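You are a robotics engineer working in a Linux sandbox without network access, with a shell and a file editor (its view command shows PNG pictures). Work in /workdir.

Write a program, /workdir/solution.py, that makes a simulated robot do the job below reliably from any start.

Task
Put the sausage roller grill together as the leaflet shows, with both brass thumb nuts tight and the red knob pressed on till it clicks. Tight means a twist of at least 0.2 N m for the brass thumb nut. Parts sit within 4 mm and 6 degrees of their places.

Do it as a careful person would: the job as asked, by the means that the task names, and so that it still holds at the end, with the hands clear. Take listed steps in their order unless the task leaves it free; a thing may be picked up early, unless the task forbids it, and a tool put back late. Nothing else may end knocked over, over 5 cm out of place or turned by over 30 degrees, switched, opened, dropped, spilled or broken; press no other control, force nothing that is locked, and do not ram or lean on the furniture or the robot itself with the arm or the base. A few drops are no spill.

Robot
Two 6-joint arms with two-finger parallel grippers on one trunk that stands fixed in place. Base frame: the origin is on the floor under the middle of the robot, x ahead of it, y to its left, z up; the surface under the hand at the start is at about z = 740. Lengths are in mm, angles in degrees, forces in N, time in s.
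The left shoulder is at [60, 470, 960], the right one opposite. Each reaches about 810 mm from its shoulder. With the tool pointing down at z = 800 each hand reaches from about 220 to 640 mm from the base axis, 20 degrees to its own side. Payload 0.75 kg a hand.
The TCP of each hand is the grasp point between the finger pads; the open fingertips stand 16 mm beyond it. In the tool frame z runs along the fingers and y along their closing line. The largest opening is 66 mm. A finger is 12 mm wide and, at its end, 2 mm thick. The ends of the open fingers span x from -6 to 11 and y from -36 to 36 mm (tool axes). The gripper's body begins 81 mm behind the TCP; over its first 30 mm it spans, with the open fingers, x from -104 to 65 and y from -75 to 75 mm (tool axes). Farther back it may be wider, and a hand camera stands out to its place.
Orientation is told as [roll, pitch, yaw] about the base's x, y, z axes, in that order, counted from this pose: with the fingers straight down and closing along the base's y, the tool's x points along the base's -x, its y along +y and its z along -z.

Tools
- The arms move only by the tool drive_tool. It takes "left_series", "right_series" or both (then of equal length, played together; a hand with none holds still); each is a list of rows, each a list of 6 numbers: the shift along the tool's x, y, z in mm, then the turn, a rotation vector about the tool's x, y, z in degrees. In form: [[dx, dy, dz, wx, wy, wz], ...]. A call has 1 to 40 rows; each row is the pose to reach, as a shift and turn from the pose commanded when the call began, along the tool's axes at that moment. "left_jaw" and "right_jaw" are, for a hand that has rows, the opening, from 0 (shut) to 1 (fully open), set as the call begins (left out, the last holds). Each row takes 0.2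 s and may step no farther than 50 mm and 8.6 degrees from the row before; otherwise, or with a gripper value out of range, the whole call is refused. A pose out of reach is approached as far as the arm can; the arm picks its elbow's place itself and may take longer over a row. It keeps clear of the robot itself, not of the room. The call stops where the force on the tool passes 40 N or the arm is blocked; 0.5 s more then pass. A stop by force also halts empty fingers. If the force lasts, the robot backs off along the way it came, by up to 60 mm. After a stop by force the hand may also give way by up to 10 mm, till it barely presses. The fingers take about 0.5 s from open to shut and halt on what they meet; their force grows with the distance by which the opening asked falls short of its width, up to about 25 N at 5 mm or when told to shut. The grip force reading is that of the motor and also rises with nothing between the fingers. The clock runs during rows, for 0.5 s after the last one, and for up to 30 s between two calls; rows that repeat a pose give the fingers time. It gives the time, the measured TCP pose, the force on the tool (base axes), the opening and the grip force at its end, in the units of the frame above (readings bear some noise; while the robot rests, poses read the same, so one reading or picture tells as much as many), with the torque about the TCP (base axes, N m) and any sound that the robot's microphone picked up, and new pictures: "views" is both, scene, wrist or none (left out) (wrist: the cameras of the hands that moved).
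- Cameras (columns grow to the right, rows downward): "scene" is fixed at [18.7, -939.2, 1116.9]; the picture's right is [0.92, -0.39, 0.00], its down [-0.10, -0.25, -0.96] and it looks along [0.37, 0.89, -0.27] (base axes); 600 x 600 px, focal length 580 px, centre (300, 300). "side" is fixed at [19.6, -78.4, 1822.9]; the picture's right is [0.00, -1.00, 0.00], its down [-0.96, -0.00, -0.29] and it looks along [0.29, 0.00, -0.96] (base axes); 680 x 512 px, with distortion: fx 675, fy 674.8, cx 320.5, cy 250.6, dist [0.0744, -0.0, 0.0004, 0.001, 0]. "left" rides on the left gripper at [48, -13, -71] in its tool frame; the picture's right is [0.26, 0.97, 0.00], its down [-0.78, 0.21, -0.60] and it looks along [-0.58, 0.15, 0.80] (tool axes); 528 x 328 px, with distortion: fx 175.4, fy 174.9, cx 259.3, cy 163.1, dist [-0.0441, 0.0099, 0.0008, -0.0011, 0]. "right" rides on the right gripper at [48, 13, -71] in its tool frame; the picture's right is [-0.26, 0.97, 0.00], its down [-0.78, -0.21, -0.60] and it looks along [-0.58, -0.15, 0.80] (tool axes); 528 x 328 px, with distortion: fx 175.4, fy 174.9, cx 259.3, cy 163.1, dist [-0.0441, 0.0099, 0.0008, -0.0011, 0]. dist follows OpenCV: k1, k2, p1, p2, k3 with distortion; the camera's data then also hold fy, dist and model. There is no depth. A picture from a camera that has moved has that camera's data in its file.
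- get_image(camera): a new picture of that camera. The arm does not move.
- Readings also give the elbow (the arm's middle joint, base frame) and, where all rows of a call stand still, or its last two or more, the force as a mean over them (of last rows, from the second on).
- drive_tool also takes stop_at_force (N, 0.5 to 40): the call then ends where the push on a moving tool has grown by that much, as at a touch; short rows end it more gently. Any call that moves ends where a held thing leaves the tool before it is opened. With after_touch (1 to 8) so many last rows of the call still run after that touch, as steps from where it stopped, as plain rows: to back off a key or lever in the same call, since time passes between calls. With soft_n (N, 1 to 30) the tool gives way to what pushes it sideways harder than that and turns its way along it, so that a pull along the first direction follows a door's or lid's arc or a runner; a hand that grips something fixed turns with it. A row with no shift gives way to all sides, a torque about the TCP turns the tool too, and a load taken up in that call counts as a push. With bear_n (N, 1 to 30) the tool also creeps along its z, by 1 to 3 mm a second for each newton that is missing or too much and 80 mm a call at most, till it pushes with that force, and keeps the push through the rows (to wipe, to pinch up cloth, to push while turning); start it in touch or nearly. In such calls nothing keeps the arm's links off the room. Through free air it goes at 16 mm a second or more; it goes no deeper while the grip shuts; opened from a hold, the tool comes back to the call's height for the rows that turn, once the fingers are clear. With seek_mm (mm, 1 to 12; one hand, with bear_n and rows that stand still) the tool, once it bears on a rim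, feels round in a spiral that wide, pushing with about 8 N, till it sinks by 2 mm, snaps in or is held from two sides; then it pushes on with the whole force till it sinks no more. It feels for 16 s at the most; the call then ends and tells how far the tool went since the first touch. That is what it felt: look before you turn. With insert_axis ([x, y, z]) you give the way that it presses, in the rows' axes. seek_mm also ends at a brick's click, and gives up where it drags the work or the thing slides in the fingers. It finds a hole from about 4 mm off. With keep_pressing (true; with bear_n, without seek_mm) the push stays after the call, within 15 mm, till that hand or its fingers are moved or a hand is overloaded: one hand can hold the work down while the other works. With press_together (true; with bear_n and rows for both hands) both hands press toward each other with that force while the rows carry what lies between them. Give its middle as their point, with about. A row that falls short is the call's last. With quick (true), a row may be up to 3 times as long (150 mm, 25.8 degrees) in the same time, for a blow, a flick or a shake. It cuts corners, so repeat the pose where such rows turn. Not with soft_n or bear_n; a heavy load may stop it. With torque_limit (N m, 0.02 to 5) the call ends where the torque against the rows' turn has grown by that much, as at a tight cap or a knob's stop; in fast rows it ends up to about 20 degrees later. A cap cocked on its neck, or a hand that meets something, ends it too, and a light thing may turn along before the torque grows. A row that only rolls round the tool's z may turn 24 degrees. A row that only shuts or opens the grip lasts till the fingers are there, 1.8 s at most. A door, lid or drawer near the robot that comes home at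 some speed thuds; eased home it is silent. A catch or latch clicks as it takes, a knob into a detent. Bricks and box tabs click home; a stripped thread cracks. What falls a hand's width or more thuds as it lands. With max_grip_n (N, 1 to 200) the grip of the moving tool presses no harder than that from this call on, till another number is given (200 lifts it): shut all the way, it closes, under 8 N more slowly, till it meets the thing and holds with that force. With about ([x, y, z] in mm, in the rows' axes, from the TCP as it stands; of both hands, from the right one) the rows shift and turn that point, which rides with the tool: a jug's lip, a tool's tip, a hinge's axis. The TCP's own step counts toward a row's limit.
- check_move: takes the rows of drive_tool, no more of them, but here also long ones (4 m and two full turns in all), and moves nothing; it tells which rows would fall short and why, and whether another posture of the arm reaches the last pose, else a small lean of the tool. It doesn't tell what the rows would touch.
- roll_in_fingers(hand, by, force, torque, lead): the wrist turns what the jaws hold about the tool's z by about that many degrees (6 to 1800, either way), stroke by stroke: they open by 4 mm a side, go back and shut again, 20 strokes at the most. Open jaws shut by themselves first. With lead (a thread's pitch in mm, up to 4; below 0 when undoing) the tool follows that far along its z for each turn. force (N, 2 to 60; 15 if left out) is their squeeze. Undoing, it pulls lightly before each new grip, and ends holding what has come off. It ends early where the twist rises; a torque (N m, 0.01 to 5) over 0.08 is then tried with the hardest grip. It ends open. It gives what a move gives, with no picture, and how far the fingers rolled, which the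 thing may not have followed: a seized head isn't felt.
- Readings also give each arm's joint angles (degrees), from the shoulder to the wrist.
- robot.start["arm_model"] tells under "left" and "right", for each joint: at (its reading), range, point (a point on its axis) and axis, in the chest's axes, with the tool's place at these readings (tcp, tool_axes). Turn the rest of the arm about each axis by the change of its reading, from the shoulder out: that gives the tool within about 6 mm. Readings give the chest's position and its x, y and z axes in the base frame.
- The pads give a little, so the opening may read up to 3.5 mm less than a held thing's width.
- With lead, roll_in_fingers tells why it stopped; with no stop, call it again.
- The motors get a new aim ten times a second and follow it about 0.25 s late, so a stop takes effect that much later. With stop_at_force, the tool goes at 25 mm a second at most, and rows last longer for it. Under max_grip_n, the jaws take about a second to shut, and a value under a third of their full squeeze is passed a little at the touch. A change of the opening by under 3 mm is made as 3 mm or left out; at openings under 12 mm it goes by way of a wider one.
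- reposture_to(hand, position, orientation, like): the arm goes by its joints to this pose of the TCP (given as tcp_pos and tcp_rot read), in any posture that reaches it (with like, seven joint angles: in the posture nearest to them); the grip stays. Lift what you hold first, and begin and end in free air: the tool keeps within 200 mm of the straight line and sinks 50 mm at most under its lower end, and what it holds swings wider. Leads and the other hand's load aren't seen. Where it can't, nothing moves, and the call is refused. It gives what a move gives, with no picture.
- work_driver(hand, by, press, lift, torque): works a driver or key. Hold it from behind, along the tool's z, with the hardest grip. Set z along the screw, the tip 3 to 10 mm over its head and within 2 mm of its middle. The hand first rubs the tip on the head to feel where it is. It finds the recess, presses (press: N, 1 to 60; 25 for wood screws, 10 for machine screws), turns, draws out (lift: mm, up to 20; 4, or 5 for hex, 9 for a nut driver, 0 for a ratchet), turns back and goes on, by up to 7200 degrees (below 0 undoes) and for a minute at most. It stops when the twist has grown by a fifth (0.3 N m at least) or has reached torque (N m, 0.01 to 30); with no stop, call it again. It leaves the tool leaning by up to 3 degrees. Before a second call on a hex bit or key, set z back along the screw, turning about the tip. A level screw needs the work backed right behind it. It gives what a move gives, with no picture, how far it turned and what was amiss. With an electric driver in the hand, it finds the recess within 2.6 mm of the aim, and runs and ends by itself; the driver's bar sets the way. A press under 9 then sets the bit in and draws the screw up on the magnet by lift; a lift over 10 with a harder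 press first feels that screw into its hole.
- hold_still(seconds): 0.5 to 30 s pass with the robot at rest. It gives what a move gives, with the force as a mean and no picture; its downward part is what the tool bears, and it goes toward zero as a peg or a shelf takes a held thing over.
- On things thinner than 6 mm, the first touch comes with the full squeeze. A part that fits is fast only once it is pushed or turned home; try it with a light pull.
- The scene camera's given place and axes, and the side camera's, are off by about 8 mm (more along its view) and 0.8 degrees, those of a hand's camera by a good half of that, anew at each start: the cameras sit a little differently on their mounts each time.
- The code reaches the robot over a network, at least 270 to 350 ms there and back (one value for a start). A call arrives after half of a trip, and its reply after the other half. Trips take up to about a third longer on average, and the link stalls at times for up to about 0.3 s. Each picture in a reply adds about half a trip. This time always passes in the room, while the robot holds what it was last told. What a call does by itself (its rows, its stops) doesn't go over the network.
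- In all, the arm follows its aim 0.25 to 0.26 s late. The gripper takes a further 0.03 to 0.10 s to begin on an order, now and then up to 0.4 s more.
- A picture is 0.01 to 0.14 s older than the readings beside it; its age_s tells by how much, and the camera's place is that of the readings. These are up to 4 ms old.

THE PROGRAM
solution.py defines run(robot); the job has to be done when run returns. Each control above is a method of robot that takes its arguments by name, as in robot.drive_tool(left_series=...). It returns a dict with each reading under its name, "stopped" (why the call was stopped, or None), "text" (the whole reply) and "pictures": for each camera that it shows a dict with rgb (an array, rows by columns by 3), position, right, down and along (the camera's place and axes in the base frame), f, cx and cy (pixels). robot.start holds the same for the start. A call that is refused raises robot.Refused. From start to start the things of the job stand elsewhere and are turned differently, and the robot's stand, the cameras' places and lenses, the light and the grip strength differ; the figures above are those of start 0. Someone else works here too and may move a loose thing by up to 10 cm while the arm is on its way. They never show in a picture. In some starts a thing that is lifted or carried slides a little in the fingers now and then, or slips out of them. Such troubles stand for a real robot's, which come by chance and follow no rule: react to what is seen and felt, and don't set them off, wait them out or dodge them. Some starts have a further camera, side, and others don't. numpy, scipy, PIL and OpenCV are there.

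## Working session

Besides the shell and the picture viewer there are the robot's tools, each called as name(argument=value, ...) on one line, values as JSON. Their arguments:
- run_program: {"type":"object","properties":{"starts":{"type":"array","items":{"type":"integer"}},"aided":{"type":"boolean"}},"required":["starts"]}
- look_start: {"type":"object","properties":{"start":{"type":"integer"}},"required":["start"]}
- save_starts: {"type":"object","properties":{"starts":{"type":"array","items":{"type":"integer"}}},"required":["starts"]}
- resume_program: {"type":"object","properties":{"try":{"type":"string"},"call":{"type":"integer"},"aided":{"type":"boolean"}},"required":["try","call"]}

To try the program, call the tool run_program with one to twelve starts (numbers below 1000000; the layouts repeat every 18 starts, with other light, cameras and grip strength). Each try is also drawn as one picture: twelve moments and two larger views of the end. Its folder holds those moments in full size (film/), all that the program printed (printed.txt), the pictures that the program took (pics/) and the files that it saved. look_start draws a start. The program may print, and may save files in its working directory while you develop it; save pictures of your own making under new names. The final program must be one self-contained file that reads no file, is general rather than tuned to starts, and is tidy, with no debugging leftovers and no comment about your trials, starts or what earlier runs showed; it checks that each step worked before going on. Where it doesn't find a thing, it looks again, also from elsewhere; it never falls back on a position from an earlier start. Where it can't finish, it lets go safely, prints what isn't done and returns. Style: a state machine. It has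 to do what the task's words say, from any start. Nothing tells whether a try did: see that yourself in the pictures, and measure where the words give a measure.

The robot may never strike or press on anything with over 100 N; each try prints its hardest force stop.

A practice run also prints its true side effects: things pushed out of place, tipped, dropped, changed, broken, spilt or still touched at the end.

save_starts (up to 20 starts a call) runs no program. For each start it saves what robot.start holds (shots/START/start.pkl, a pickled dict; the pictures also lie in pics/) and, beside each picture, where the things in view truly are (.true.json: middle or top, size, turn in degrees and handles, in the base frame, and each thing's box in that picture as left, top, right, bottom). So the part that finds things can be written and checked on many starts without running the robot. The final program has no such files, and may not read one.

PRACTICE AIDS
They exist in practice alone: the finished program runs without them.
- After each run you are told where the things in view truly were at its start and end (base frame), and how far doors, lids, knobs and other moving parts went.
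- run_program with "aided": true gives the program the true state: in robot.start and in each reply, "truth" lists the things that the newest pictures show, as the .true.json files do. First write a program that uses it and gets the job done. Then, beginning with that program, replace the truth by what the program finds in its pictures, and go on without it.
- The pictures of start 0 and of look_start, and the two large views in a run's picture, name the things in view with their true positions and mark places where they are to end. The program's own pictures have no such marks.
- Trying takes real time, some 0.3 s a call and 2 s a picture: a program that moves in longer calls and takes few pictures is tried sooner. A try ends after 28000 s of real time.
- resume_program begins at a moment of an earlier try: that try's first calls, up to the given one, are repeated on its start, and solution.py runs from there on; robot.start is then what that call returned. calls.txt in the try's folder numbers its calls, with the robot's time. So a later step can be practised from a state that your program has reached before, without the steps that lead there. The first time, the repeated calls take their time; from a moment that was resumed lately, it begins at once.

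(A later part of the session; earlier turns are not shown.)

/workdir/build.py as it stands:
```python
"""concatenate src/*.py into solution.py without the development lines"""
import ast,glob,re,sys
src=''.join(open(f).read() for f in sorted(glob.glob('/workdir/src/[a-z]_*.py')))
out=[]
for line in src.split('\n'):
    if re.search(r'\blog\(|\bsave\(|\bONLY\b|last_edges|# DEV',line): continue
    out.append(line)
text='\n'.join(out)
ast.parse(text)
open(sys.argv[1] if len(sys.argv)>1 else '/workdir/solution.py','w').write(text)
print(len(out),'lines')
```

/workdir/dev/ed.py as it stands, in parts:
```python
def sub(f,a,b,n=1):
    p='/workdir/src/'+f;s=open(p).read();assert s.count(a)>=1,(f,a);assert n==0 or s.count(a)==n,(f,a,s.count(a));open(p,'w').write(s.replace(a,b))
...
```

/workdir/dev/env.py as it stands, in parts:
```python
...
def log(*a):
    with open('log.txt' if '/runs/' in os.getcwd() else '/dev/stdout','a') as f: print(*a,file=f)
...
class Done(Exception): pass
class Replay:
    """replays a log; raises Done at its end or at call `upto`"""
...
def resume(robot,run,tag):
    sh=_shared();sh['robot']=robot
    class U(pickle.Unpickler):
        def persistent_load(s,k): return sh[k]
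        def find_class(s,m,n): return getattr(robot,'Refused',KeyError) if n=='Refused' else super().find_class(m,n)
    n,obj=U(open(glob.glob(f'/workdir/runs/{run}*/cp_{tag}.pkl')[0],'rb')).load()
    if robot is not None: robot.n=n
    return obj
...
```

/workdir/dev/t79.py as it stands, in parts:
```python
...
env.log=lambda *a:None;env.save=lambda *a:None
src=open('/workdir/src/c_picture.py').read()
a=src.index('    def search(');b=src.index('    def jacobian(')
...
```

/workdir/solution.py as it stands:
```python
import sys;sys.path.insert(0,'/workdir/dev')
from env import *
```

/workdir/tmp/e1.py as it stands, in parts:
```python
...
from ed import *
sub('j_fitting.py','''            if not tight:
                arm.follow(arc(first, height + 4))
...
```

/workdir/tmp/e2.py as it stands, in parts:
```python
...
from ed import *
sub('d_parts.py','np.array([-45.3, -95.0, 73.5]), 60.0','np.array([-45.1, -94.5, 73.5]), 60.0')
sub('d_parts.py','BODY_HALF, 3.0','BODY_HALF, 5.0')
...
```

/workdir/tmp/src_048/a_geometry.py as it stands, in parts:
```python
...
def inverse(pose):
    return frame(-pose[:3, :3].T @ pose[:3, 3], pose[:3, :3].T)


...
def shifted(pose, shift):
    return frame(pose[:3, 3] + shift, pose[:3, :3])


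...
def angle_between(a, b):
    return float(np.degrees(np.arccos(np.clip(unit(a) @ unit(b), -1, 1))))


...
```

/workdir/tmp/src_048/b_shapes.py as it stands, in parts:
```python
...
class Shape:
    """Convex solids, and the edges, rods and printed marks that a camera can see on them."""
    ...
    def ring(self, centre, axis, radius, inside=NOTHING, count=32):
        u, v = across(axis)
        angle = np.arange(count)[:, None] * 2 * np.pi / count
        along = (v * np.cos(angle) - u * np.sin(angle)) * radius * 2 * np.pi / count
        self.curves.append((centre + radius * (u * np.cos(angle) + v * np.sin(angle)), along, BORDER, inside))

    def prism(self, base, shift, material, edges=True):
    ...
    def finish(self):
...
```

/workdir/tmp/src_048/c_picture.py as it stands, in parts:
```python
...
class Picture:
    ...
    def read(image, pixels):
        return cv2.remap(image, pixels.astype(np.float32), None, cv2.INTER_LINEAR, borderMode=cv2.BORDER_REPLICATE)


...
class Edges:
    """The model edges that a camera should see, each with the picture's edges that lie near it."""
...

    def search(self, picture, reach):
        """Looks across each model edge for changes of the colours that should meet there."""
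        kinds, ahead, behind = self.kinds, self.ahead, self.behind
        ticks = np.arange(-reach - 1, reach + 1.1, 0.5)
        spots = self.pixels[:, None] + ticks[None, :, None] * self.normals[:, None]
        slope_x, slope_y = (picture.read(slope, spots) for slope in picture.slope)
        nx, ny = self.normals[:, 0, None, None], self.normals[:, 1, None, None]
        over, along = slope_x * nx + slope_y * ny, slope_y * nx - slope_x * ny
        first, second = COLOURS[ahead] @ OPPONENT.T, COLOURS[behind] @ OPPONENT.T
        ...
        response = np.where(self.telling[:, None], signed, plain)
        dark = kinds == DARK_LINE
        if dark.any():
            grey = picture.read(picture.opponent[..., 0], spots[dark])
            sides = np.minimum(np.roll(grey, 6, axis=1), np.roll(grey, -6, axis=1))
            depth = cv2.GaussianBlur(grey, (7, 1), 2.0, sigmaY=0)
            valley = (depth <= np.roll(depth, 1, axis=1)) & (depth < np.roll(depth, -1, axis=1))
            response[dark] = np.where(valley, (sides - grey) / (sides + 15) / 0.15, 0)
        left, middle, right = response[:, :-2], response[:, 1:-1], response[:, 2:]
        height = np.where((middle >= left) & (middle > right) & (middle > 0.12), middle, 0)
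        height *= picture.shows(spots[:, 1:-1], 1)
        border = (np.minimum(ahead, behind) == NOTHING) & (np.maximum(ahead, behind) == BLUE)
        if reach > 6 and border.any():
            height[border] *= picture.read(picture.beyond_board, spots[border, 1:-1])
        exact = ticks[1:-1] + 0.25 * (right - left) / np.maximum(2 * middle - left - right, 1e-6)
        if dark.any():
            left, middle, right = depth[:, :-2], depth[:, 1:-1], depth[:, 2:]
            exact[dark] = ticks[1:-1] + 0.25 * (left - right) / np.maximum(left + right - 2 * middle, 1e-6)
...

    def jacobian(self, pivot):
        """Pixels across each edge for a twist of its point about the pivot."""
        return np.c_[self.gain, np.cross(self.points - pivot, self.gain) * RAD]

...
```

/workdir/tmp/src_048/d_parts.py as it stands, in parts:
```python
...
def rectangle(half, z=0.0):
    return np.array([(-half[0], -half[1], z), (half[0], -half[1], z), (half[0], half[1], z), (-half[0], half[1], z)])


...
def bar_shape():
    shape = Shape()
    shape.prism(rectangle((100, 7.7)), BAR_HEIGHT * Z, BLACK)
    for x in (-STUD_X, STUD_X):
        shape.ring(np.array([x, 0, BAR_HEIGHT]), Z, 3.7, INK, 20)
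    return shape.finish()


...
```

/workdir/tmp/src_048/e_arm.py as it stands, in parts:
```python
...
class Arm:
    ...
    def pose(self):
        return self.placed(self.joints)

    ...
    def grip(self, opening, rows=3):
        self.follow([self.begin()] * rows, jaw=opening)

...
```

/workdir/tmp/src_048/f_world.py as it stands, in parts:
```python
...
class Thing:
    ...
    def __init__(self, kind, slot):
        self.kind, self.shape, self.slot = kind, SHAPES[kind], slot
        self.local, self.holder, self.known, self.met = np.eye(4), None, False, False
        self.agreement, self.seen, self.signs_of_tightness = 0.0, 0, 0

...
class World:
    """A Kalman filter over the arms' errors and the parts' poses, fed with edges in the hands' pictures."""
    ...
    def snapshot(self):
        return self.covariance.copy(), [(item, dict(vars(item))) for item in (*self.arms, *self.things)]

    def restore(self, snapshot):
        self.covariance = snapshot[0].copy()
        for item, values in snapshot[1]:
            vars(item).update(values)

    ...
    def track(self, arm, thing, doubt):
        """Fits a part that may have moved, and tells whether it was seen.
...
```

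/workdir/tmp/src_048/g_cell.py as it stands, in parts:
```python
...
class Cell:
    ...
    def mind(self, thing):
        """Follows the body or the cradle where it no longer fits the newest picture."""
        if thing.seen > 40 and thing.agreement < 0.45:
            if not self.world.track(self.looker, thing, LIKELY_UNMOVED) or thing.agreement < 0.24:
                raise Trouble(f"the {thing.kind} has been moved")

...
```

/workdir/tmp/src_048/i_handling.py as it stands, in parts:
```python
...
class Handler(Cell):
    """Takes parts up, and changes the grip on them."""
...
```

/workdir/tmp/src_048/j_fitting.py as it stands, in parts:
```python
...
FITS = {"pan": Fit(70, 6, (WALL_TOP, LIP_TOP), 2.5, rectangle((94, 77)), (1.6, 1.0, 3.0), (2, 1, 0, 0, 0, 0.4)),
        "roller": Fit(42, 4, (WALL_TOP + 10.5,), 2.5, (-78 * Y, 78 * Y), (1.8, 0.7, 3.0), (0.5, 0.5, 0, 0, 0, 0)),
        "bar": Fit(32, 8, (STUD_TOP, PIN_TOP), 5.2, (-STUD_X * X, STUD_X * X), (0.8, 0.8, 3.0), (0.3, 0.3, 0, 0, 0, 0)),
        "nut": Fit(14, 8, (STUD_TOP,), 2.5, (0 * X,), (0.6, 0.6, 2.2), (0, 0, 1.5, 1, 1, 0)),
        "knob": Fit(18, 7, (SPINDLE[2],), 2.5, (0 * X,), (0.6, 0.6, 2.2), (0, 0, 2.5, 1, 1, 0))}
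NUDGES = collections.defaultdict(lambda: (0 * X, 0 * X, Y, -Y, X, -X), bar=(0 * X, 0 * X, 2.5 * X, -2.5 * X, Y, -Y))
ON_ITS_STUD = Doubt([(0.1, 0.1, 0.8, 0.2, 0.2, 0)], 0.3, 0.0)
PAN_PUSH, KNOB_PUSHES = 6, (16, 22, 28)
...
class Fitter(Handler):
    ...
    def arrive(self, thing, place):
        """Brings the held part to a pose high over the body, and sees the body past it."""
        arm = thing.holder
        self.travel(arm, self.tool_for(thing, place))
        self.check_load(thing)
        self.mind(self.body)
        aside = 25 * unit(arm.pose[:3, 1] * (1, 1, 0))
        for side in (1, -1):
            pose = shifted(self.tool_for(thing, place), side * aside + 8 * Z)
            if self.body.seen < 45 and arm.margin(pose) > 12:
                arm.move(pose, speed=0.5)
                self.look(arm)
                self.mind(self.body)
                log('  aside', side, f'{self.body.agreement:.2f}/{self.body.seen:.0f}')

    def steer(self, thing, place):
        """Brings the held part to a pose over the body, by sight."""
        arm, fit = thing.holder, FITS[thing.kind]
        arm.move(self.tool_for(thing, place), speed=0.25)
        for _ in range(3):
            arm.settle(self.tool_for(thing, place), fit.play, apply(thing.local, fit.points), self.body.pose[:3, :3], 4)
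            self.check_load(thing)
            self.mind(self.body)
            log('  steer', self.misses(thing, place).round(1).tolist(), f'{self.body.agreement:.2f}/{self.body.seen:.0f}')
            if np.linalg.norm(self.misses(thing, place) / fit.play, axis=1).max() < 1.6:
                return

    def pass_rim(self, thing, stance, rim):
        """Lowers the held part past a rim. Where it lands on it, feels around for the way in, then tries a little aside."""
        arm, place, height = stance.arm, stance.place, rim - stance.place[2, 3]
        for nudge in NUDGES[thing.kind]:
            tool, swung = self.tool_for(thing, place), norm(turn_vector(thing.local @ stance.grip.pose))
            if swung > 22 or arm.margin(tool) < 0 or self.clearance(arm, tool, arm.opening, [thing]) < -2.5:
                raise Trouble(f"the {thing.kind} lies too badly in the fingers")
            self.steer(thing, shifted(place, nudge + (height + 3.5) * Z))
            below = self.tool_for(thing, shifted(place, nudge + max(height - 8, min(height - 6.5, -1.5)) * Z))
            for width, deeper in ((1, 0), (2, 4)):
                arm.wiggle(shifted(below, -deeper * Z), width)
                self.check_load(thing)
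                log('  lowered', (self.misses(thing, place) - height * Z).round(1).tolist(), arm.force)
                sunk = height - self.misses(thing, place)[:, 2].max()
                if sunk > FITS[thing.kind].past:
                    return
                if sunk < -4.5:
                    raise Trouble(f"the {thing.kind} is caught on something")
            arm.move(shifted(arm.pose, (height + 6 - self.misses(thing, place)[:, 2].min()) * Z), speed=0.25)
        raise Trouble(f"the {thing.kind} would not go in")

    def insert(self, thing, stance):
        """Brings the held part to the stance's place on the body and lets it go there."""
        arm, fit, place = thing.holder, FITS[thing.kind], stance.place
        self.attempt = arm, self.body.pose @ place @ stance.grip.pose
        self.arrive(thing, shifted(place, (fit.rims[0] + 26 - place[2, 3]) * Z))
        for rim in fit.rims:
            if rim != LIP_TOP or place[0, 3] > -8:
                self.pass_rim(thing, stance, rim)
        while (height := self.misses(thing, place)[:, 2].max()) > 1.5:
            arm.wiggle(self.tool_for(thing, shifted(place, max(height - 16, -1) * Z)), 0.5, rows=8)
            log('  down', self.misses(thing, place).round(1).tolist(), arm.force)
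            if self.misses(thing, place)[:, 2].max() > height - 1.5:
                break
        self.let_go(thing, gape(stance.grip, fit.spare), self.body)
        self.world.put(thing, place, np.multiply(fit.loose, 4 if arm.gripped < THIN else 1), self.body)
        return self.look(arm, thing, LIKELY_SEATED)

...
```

```bash
cd /workdir/dev; export OMP_NUM_THREADS=1 OPENBLAS_NUM_THREADS=1; cat > t80.py <<'E'
# converged in-hand bias of the bar for variants of the edge search (bar edges only)
import sys,textwrap,json
from env import *
import env
env.log=lambda *a:None;env.save=lambda *a:None
src=open('/workdir/src/c_picture.py').read()
a=src.index('    def search(');b=src.index('    def jacobian(')
code=textwrap.dedent(src[a:b])
c=code.replace("    left, middle, right = response[:, :-2], response[:, 1:-1], response[:, 2:]\n    height = np.where((middle >= left) & (middle > right) & (middle > 0.12), middle, 0)",
 "    isbar = np.array([getattr(o,'kind',0)=='bar' for o in self.owners]) if hasattr(self,'owners') else dark & False\n    raw = response * np.where((isbar & ~dark)[:, None], picture.read(picture.level, spots), 1) ** POWER[0]\n    left, middle, right = raw[:, :-2], raw[:, 1:-1], raw[:, 2:]\n    height = np.where((middle >= left) & (middle > right) & (response[:, 1:-1] > 0.12), response[:, 1:-1], 0)")
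assert c!=code
env.POWER=[0];ns={};exec(c,vars(env),ns);Edges.search=ns['search']
def shape(l,w,h):
    s=Shape();s.prism(rectangle((l,w)),h*Z,BLACK)
    for x in(-STUD_X,STUD_X): s.ring(np.array([x,0,h]),Z,3.7,INK,20)
    return s.finish()
V=[(0,100,7.7,10.5),(1,100,7.7,10.5),(1,100,8,10),(1,100,7.7,10),(1.5,100,8,10),(1,100,8,10.5)]
S=[shape(*v[1:]) for v in V]
def one(run,tag):
    R=Replay(run);A=resume(R,run,tag);R.i=R.n;out=[];first=[];W=A.world
    put=World.put;cl=Handler.check_load;n=[0]
    def p(s,t,pose,d,h=None):
        put(s,t,pose,d,h)
        if isinstance(h,Arm): first[:]=[pose.copy(),d];n[0]=0
    def c(s,t):
        cl(s,t);n[0]+=1
        if n[0]==2:
            before=W.snapshot();old=t.shape;arm=t.holder
            for v,sh in zip(V,S):
                env.POWER[0]=v[0];t.shape=sh;put(W,t,first[0],first[1],arm)
                for _ in range(4): W.track(arm,t,MAY_HAVE_SLID._replace(steps=MAY_HAVE_SLID.steps[:1]))
                d=inverse(first[0])@t.local;out.append((round(d[0,3],1),round(d[2,3],1),round(t.agreement,2)));W.restore(before)
            env.POWER[0]=0;t.shape=old;raise Done()
    World.put=p;Handler.check_load=c
    try:
        st=A.fetch
        while st.__name__ in('fetch','fit'): st=st()
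    except (Done,Trouble) as e: pass
    World.put=put;Handler.check_load=cl
    if out: print(json.dumps([run,tag,round(angle_between(A.stance.grip.pose[:3,2],-Z)),out]),flush=True)
for run in sys.argv[1:]:
    for tag in('bar1','bar2'):
        try: one(run,tag)
        except Exception as e: pass
E
R=($(ls ../runs | grep "^047_start\|^048_start")); (timeout 250 python t80.py ${R[@]:0:8} > ../tmp/o1.txt 2>&1 & timeout 250 python t80.py ${R[@]:8:8} > ../tmp/o2.txt 2>&1; wait); cat ../tmp/o1.txt ../tmp/o2.txt | python -c "
import sys,json,numpy as np
R=[json.loads(l) for l in sys.stdin]
for r in R: print(r[0][4:],r[1],r[2],' | '.join(f'{a:4.1f},{b:4.1f}' for a,b,c in r[3]))
A=np.array([r[3] for r in R]);print(A.mean(0).round(2).T);print(np.sqrt((A**2).mean(0)).round(2).T[:2])"
```

```text
start20054 bar1 0  1.5,-0.1 |  0.9, 0.5 |  1.8,-0.9 |  1.1, 1.0 |  1.7,-0.5 |  1.8,-1.3
start20054 bar2 30  3.0,-0.0 |  1.9, 0.8 |  3.3,-1.1 |  1.9, 1.3 |  2.7,-0.7 |  3.2,-1.5
start30009 bar1 10  0.1,-0.0 | -0.1, 0.5 |  0.0,-0.5 |  0.0, 1.0 |  0.0,-0.3 | -0.0,-1.0
start30009 bar2 30  0.5, 0.5 | -0.3, 1.6 |  1.4,-0.3 | -0.2, 2.1 |  1.0, 0.2 |  1.4,-0.8
start30011 bar1 0  0.2, 0.7 | -0.2, 1.2 |  0.8,-0.6 | -0.1, 1.7 |  0.6,-0.4 |  0.8,-1.1
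start30011 bar2 40  0.9, 1.4 |  0.3, 2.2 |  2.2,-0.1 |  0.3, 2.6 |  1.8, 0.2 |  2.2,-0.6
start30014 bar1 0  1.2, 0.1 |  0.7, 0.7 |  1.7,-1.0 |  0.8, 1.2 |  1.6,-0.7 |  1.8,-1.5
start30016 bar1 40  0.9, 1.2 | -0.2, 2.1 |  1.9,-0.1 | -0.2, 2.6 |  1.4, 0.4 |  1.9,-0.6
start30016 bar2 0  0.9, 0.1 |  0.3, 0.7 |  1.3,-0.8 |  0.3, 1.1 |  1.0,-0.5 |  1.2,-1.3
start30019 bar1 0  0.1, 1.0 | -0.2, 1.4 |  0.8,-0.1 | -0.2, 1.8 |  0.6, 0.1 |  0.7,-0.5
start30019 bar2 30  1.3, 1.5 |  0.7, 2.0 |  2.4,-0.1 |  0.8, 2.5 |  2.1, 0.1 |  2.4,-0.6
start30021 bar1 0  1.2,-0.3 |  0.5, 0.2 |  1.8,-1.2 |  0.5, 0.7 |  1.4,-1.0 |  1.8,-1.7
start30021 bar2 30  3.2,-0.9 |  2.1,-0.2 |  3.8,-2.1 |  2.2, 0.2 |  3.2,-1.8 |  3.7,-2.6
start30022 bar1 0  0.0,-1.3 | -0.0,-0.8 | -0.3,-2.2 |  0.1,-0.4 | -0.2,-2.0 | -0.3,-2.7
start30022 bar2 30  0.1, 2.0 | -0.5, 2.8 |  0.9, 0.8 | -0.6, 3.1 |  0.5, 1.2 |  0.7, 0.4
start30024 bar1 0 -0.2, 0.7 | -0.1, 1.0 | -0.3, 0.1 | -0.1, 1.4 | -0.3, 0.3 | -0.4,-0.4
start30024 bar2 20 -0.2, 0.8 | -0.0, 1.1 | -0.3,-0.3 |  0.2, 1.5 | -0.4,-0.1 | -0.5,-0.7
start30035 bar1 40 -0.2, 1.0 | -0.9, 1.9 |  0.8,-0.5 | -1.0, 2.3 |  0.5, 0.0 |  0.7,-0.8
start30035 bar2 0  0.3, 1.0 |  0.3, 1.5 |  0.3,-0.1 |  0.4, 2.0 |  0.3, 0.2 |  0.2,-0.5
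start30038 bar1 30  1.1, 0.7 | -0.4, 1.7 |  1.7,-0.6 | -0.3, 2.1 |  1.1,-0.1 |  1.7,-1.0
start30038 bar2 0  1.4, 0.9 |  0.9, 1.6 |  1.5, 0.1 |  1.0, 2.1 |  1.4, 0.5 |  1.5,-0.3
start30059 bar1 30  2.6, 1.4 |  1.7, 2.6 |  3.3, 0.6 |  1.8, 3.0 |  2.9, 1.1 |  3.4, 0.2
start142 bar1 0  1.2,-0.1 |  0.7, 0.4 |  1.6,-0.7 |  0.9, 0.9 |  1.5,-0.4 |  1.5,-1.1
start142 bar2 30  1.5, 1.7 |  0.7, 2.3 |  2.5, 0.4 |  0.7, 2.7 |  2.1, 0.7 |  2.5,-0.1
start20054 bar1 0  1.9,-0.5 |  1.4, 0.2 |  2.2,-1.3 |  1.4, 0.7 |  2.0,-0.9 |  2.1,-1.7
start20054 bar2 30  2.9, 0.2 |  1.7, 1.0 |  3.3,-0.9 |  1.9, 1.4 |  2.7,-0.5 |  3.3,-1.4
start30038 bar1 30  1.2, 0.7 | -0.3, 1.8 |  1.7,-0.6 | -0.3, 2.2 |  1.1, 0.0 |  1.7,-1.0
start30038 bar2 0  1.3, 0.9 |  0.8, 1.7 |  1.5, 0.1 |  0.9, 2.1 |  1.4, 0.4 |  1.4,-0.4
[[ 1.07  0.44  1.56  0.51  1.28  1.51]
 [ 0.55  1.23 -0.5   1.68 -0.16 -0.95]
 [ 0.77  0.76  0.76  0.76  0.75  0.76]]
[[1.44 0.89 1.9  0.95 1.59 1.88]
 [0.94 1.5  0.85 1.87 0.74 1.18]]
```

```bash
cd /workdir/dev; export OMP_NUM_THREADS=1 OPENBLAS_NUM_THREADS=1; python - <<'E'
from ed import sub
sub('d_parts.py','rectangle((100, 7.7))','rectangle((100, 7.55))')
sub('f_world.py','self.agreement, self.seen, self.signs_of_tightness = 0.0, 0, 0','self.agreement, self.seen, self.on_stud, self.signs_of_tightness = 0.0, 0, False, 0')
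sub('j_fitting.py','''NUDGES = collections.defaultdict(lambda: (0 * X, 0 * X, Y, -Y, X, -X), bar=(0 * X, 0 * X, 2.5 * X, -2.5 * X, Y, -Y))
''','''# Where to try again after landing on a rim. A bar shows least how far along it is held.
NUDGES, BAR_NUDGES = (0 * X, 0 * X, Y, -Y, X, -X), (0 * X, 0 * X, 2.5 * X, -2.5 * X, Y, -Y)
''')
sub('j_fitting.py','''    def steer(self, thing, place):
''','''    def mind_stud(self, thing):
        """A bar that is on its stud cannot be off along its length, though it may look so."""
        if thing.on_stud:
            ahead = self.body.pose[:3, 0]
            thing.local = inverse(thing.holder.pose) @ shifted(thing.pose, (self.body.position - thing.position) @ ahead * ahead)

    def steer(self, thing, place):
''')
sub('j_fitting.py','''            self.mind(self.body)
            log('  steer',''','''            self.mind(self.body)
            self.mind_stud(thing)
            log('  steer',''')
sub('j_fitting.py','for nudge in NUDGES[thing.kind]:','for nudge in BAR_NUDGES if thing.kind == "bar" and not thing.on_stud else NUDGES:')
sub('j_fitting.py','''                sunk = height - self.misses(thing, place)[:, 2].max()
                if sunk > FITS[thing.kind].past:
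                    return
''','''                self.mind_stud(thing)
                misses = self.misses(thing, place)
                sunk, beside_pin = height - misses[:, 2].max(), thing.on_stud and np.abs(misses[:, 1]).max() > 7
                if sunk > FITS[thing.kind].past and not beside_pin:
                    return
''')
sub('j_fitting.py','''        self.attempt = arm, self.body.pose @ place @ stance.grip.pose
        self.arrive(''','''        self.attempt, thing.on_stud = (arm, self.body.pose @ place @ stance.grip.pose), False
        self.arrive(''')
sub('j_fitting.py','''                self.pass_rim(thing, stance, rim)
''','''                self.pass_rim(thing, stance, rim)
            thing.on_stud = thing.kind == "bar"
            self.mind_stud(thing)
''')
E
sed -n 50,115p ../src/j_fitting.py; grep -n "7\.7\|15\.4\|15\b" ../src/h_plan.py ../src/d_parts.py | head; timeout 300 python smoke.py 3 2>&1 | tail -3
```

```text
                arm.move(pose, speed=0.5)
                self.look(arm)
                self.mind(self.body)
                log('  aside', side, f'{self.body.agreement:.2f}/{self.body.seen:.0f}')

    def mind_stud(self, thing):
        """A bar that is on its stud cannot be off along its length, though it may look so."""
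        if thing.on_stud:
            ahead = self.body.pose[:3, 0]
            thing.local = inverse(thing.holder.pose) @ shifted(thing.pose, (self.body.position - thing.position) @ ahead * ahead)

    def steer(self, thing, place):
        """Brings the held part to a pose over the body, by sight."""
        arm, fit = thing.holder, FITS[thing.kind]
        arm.move(self.tool_for(thing, place), speed=0.25)
        for _ in range(3):
            arm.settle(self.tool_for(thing, place), fit.play, apply(thing.local, fit.points), self.body.pose[:3, :3], 4)
            self.check_load(thing)
            self.mind(self.body)
            self.mind_stud(thing)
            log('  steer', self.misses(thing, place).round(1).tolist(), f'{self.body.agreement:.2f}/{self.body.seen:.0f}')
            if np.linalg.norm(self.misses(thing, place) / fit.play, axis=1).max() < 1.6:
                return

    def pass_rim(self, thing, stance, rim):
        """Lowers the held part past a rim. Where it lands on it, feels around for the way in, then tries a little aside."""
        arm, place, height = stance.arm, stance.place, rim - stance.place[2, 3]
        for nudge in BAR_NUDGES if thing.kind == "bar" and not thing.on_stud else NUDGES:
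            tool, swung = self.tool_for(thing, place), norm(turn_vector(thing.local @ stance.grip.pose))
            if swung > 22 or arm.margin(tool) < 0 or self.clearance(arm, tool, arm.opening, [thing]) < -2.5:
                raise Trouble(f"the {thing.kind} lies too badly in the fingers")
            self.steer(thing, shifted(place, nudge + (height + 3.5) * Z))
            below = self.tool_for(thing, shifted(place, nudge + max(height - 8, min(height - 6.5, -1.5)) * Z))
            for width, deeper in ((1, 0), (2, 4)):
                arm.wiggle(shifted(below, -deeper * Z), width)
                self.check_load(thing)
                log('  lowered', (self.misses(thing, place) - height * Z).round(1).tolist(), arm.force)
                self.mind_stud(thing)
                misses = self.misses(thing, place)
                sunk, beside_pin = height - misses[:, 2].max(), thing.on_stud and np.abs(misses[:, 1]).max() > 7
                if sunk > FITS[thing.kind].past and not beside_pin:
                    return
                if sunk < -4.5:
                    raise Trouble(f"the {thing.kind} is caught on something")
            arm.move(shifted(arm.pose, (height + 6 - self.misses(thing, place)[:, 2].min()) * Z), speed=0.25)
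        raise Trouble(f"the {thing.kind} would not go in")

    def insert(self, thing, stance):
        """Brings the held part to the stance's place on the body and lets it go there."""
        arm, fit, place = thing.holder, FITS[thing.kind], stance.place
        self.attempt, thing.on_stud = (arm, self.body.pose @ place @ stance.grip.pose), False
        self.arrive(thing, shifted(place, (fit.rims[0] + 26 - place[2, 3]) * Z))
        for rim in fit.rims:
            if rim != LIP_TOP or place[0, 3] > -8:
                self.pass_rim(thing, stance, rim)
            thing.on_stud = thing.kind == "bar"
            self.mind_stud(thing)
        while (height := self.misses(thing, place)[:, 2].max()) > 1.5:
            arm.wiggle(self.tool_for(thing, shifted(place, max(height - 16, -1) * Z)), 0.5, rows=8)
            log('  down', self.misses(thing, place).round(1).tolist(), arm.force)
            if self.misses(thing, place)[:, 2].max() > height - 1.5:
                break
        self.let_go(thing, gape(stance.grip, fit.spare), self.body)
        self.world.put(thing, place, np.multiply(fit.loose, 4 if arm.gripped < THIN else 1), self.body)
        return self.look(arm, thing, LIKELY_SEATED)

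../src/h_plan.py:39:                 grips_at("bar", np.array([s, 0, 7]), Y, 15.4, 5.5, range(-50, 51, 10), (s / 25) ** 2)],
../src/h_plan.py:42:         "knob": [*grips_at("knob", 15 * Z, Y, 35, 8, range(-130, 131, 5), pad=1),
../src/h_plan.py:47:SYMMETRIES = {"pan": [np.eye(4)], "bar": spins(Z, 180), "nut": spins(Z, 15), "knob": spins(Z, 10),
../src/h_plan.py:117:        rolls = range(-60, 61, 15) if self.thing.kind == "roller" else (0,)
../src/h_plan.py:138:            spots += [board.pose @ frame((x, y, height), rotation) for x in range(-144, 145, 12) for y in range(-420, 421, 15)
../src/h_plan.py:200:        swings = [(angle, pad @ frame(rotation=turn(angle * Y)) @ inverse(pad)) for angle in range(-75, 76, 15)]
../src/d_parts.py:72:    shape, deep, wide, high = Shape(), 94.2, 77.5, 15.2
../src/d_parts.py:144:    shape.box((-30, 30), (-75, 75), (-115, -81), BLACK)
../src/d_parts.py:147:    shape.box((30, 65), (-35, 35), (-115, -75), BLACK)
Done: the knob
The grill is put together.
3 calls 421 61
```

```bash
cd /workdir; export OMP_NUM_THREADS=1 OPENBLAS_NUM_THREADS=1; python build.py; python dev/unused.py; cp solution.py tmp/sol_049.py; rm -rf tmp/src_049; cp -r src tmp/src_049; python -c "import solution"; wc -l solution.py; grep -n "log(\|save(\|DEV\|ONLY" solution.py; awk 'length>135' solution.py | wc -l
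```

```text
2085 lines
unused local candidates score 1103
longest line 133
2084 solution.py
0
```

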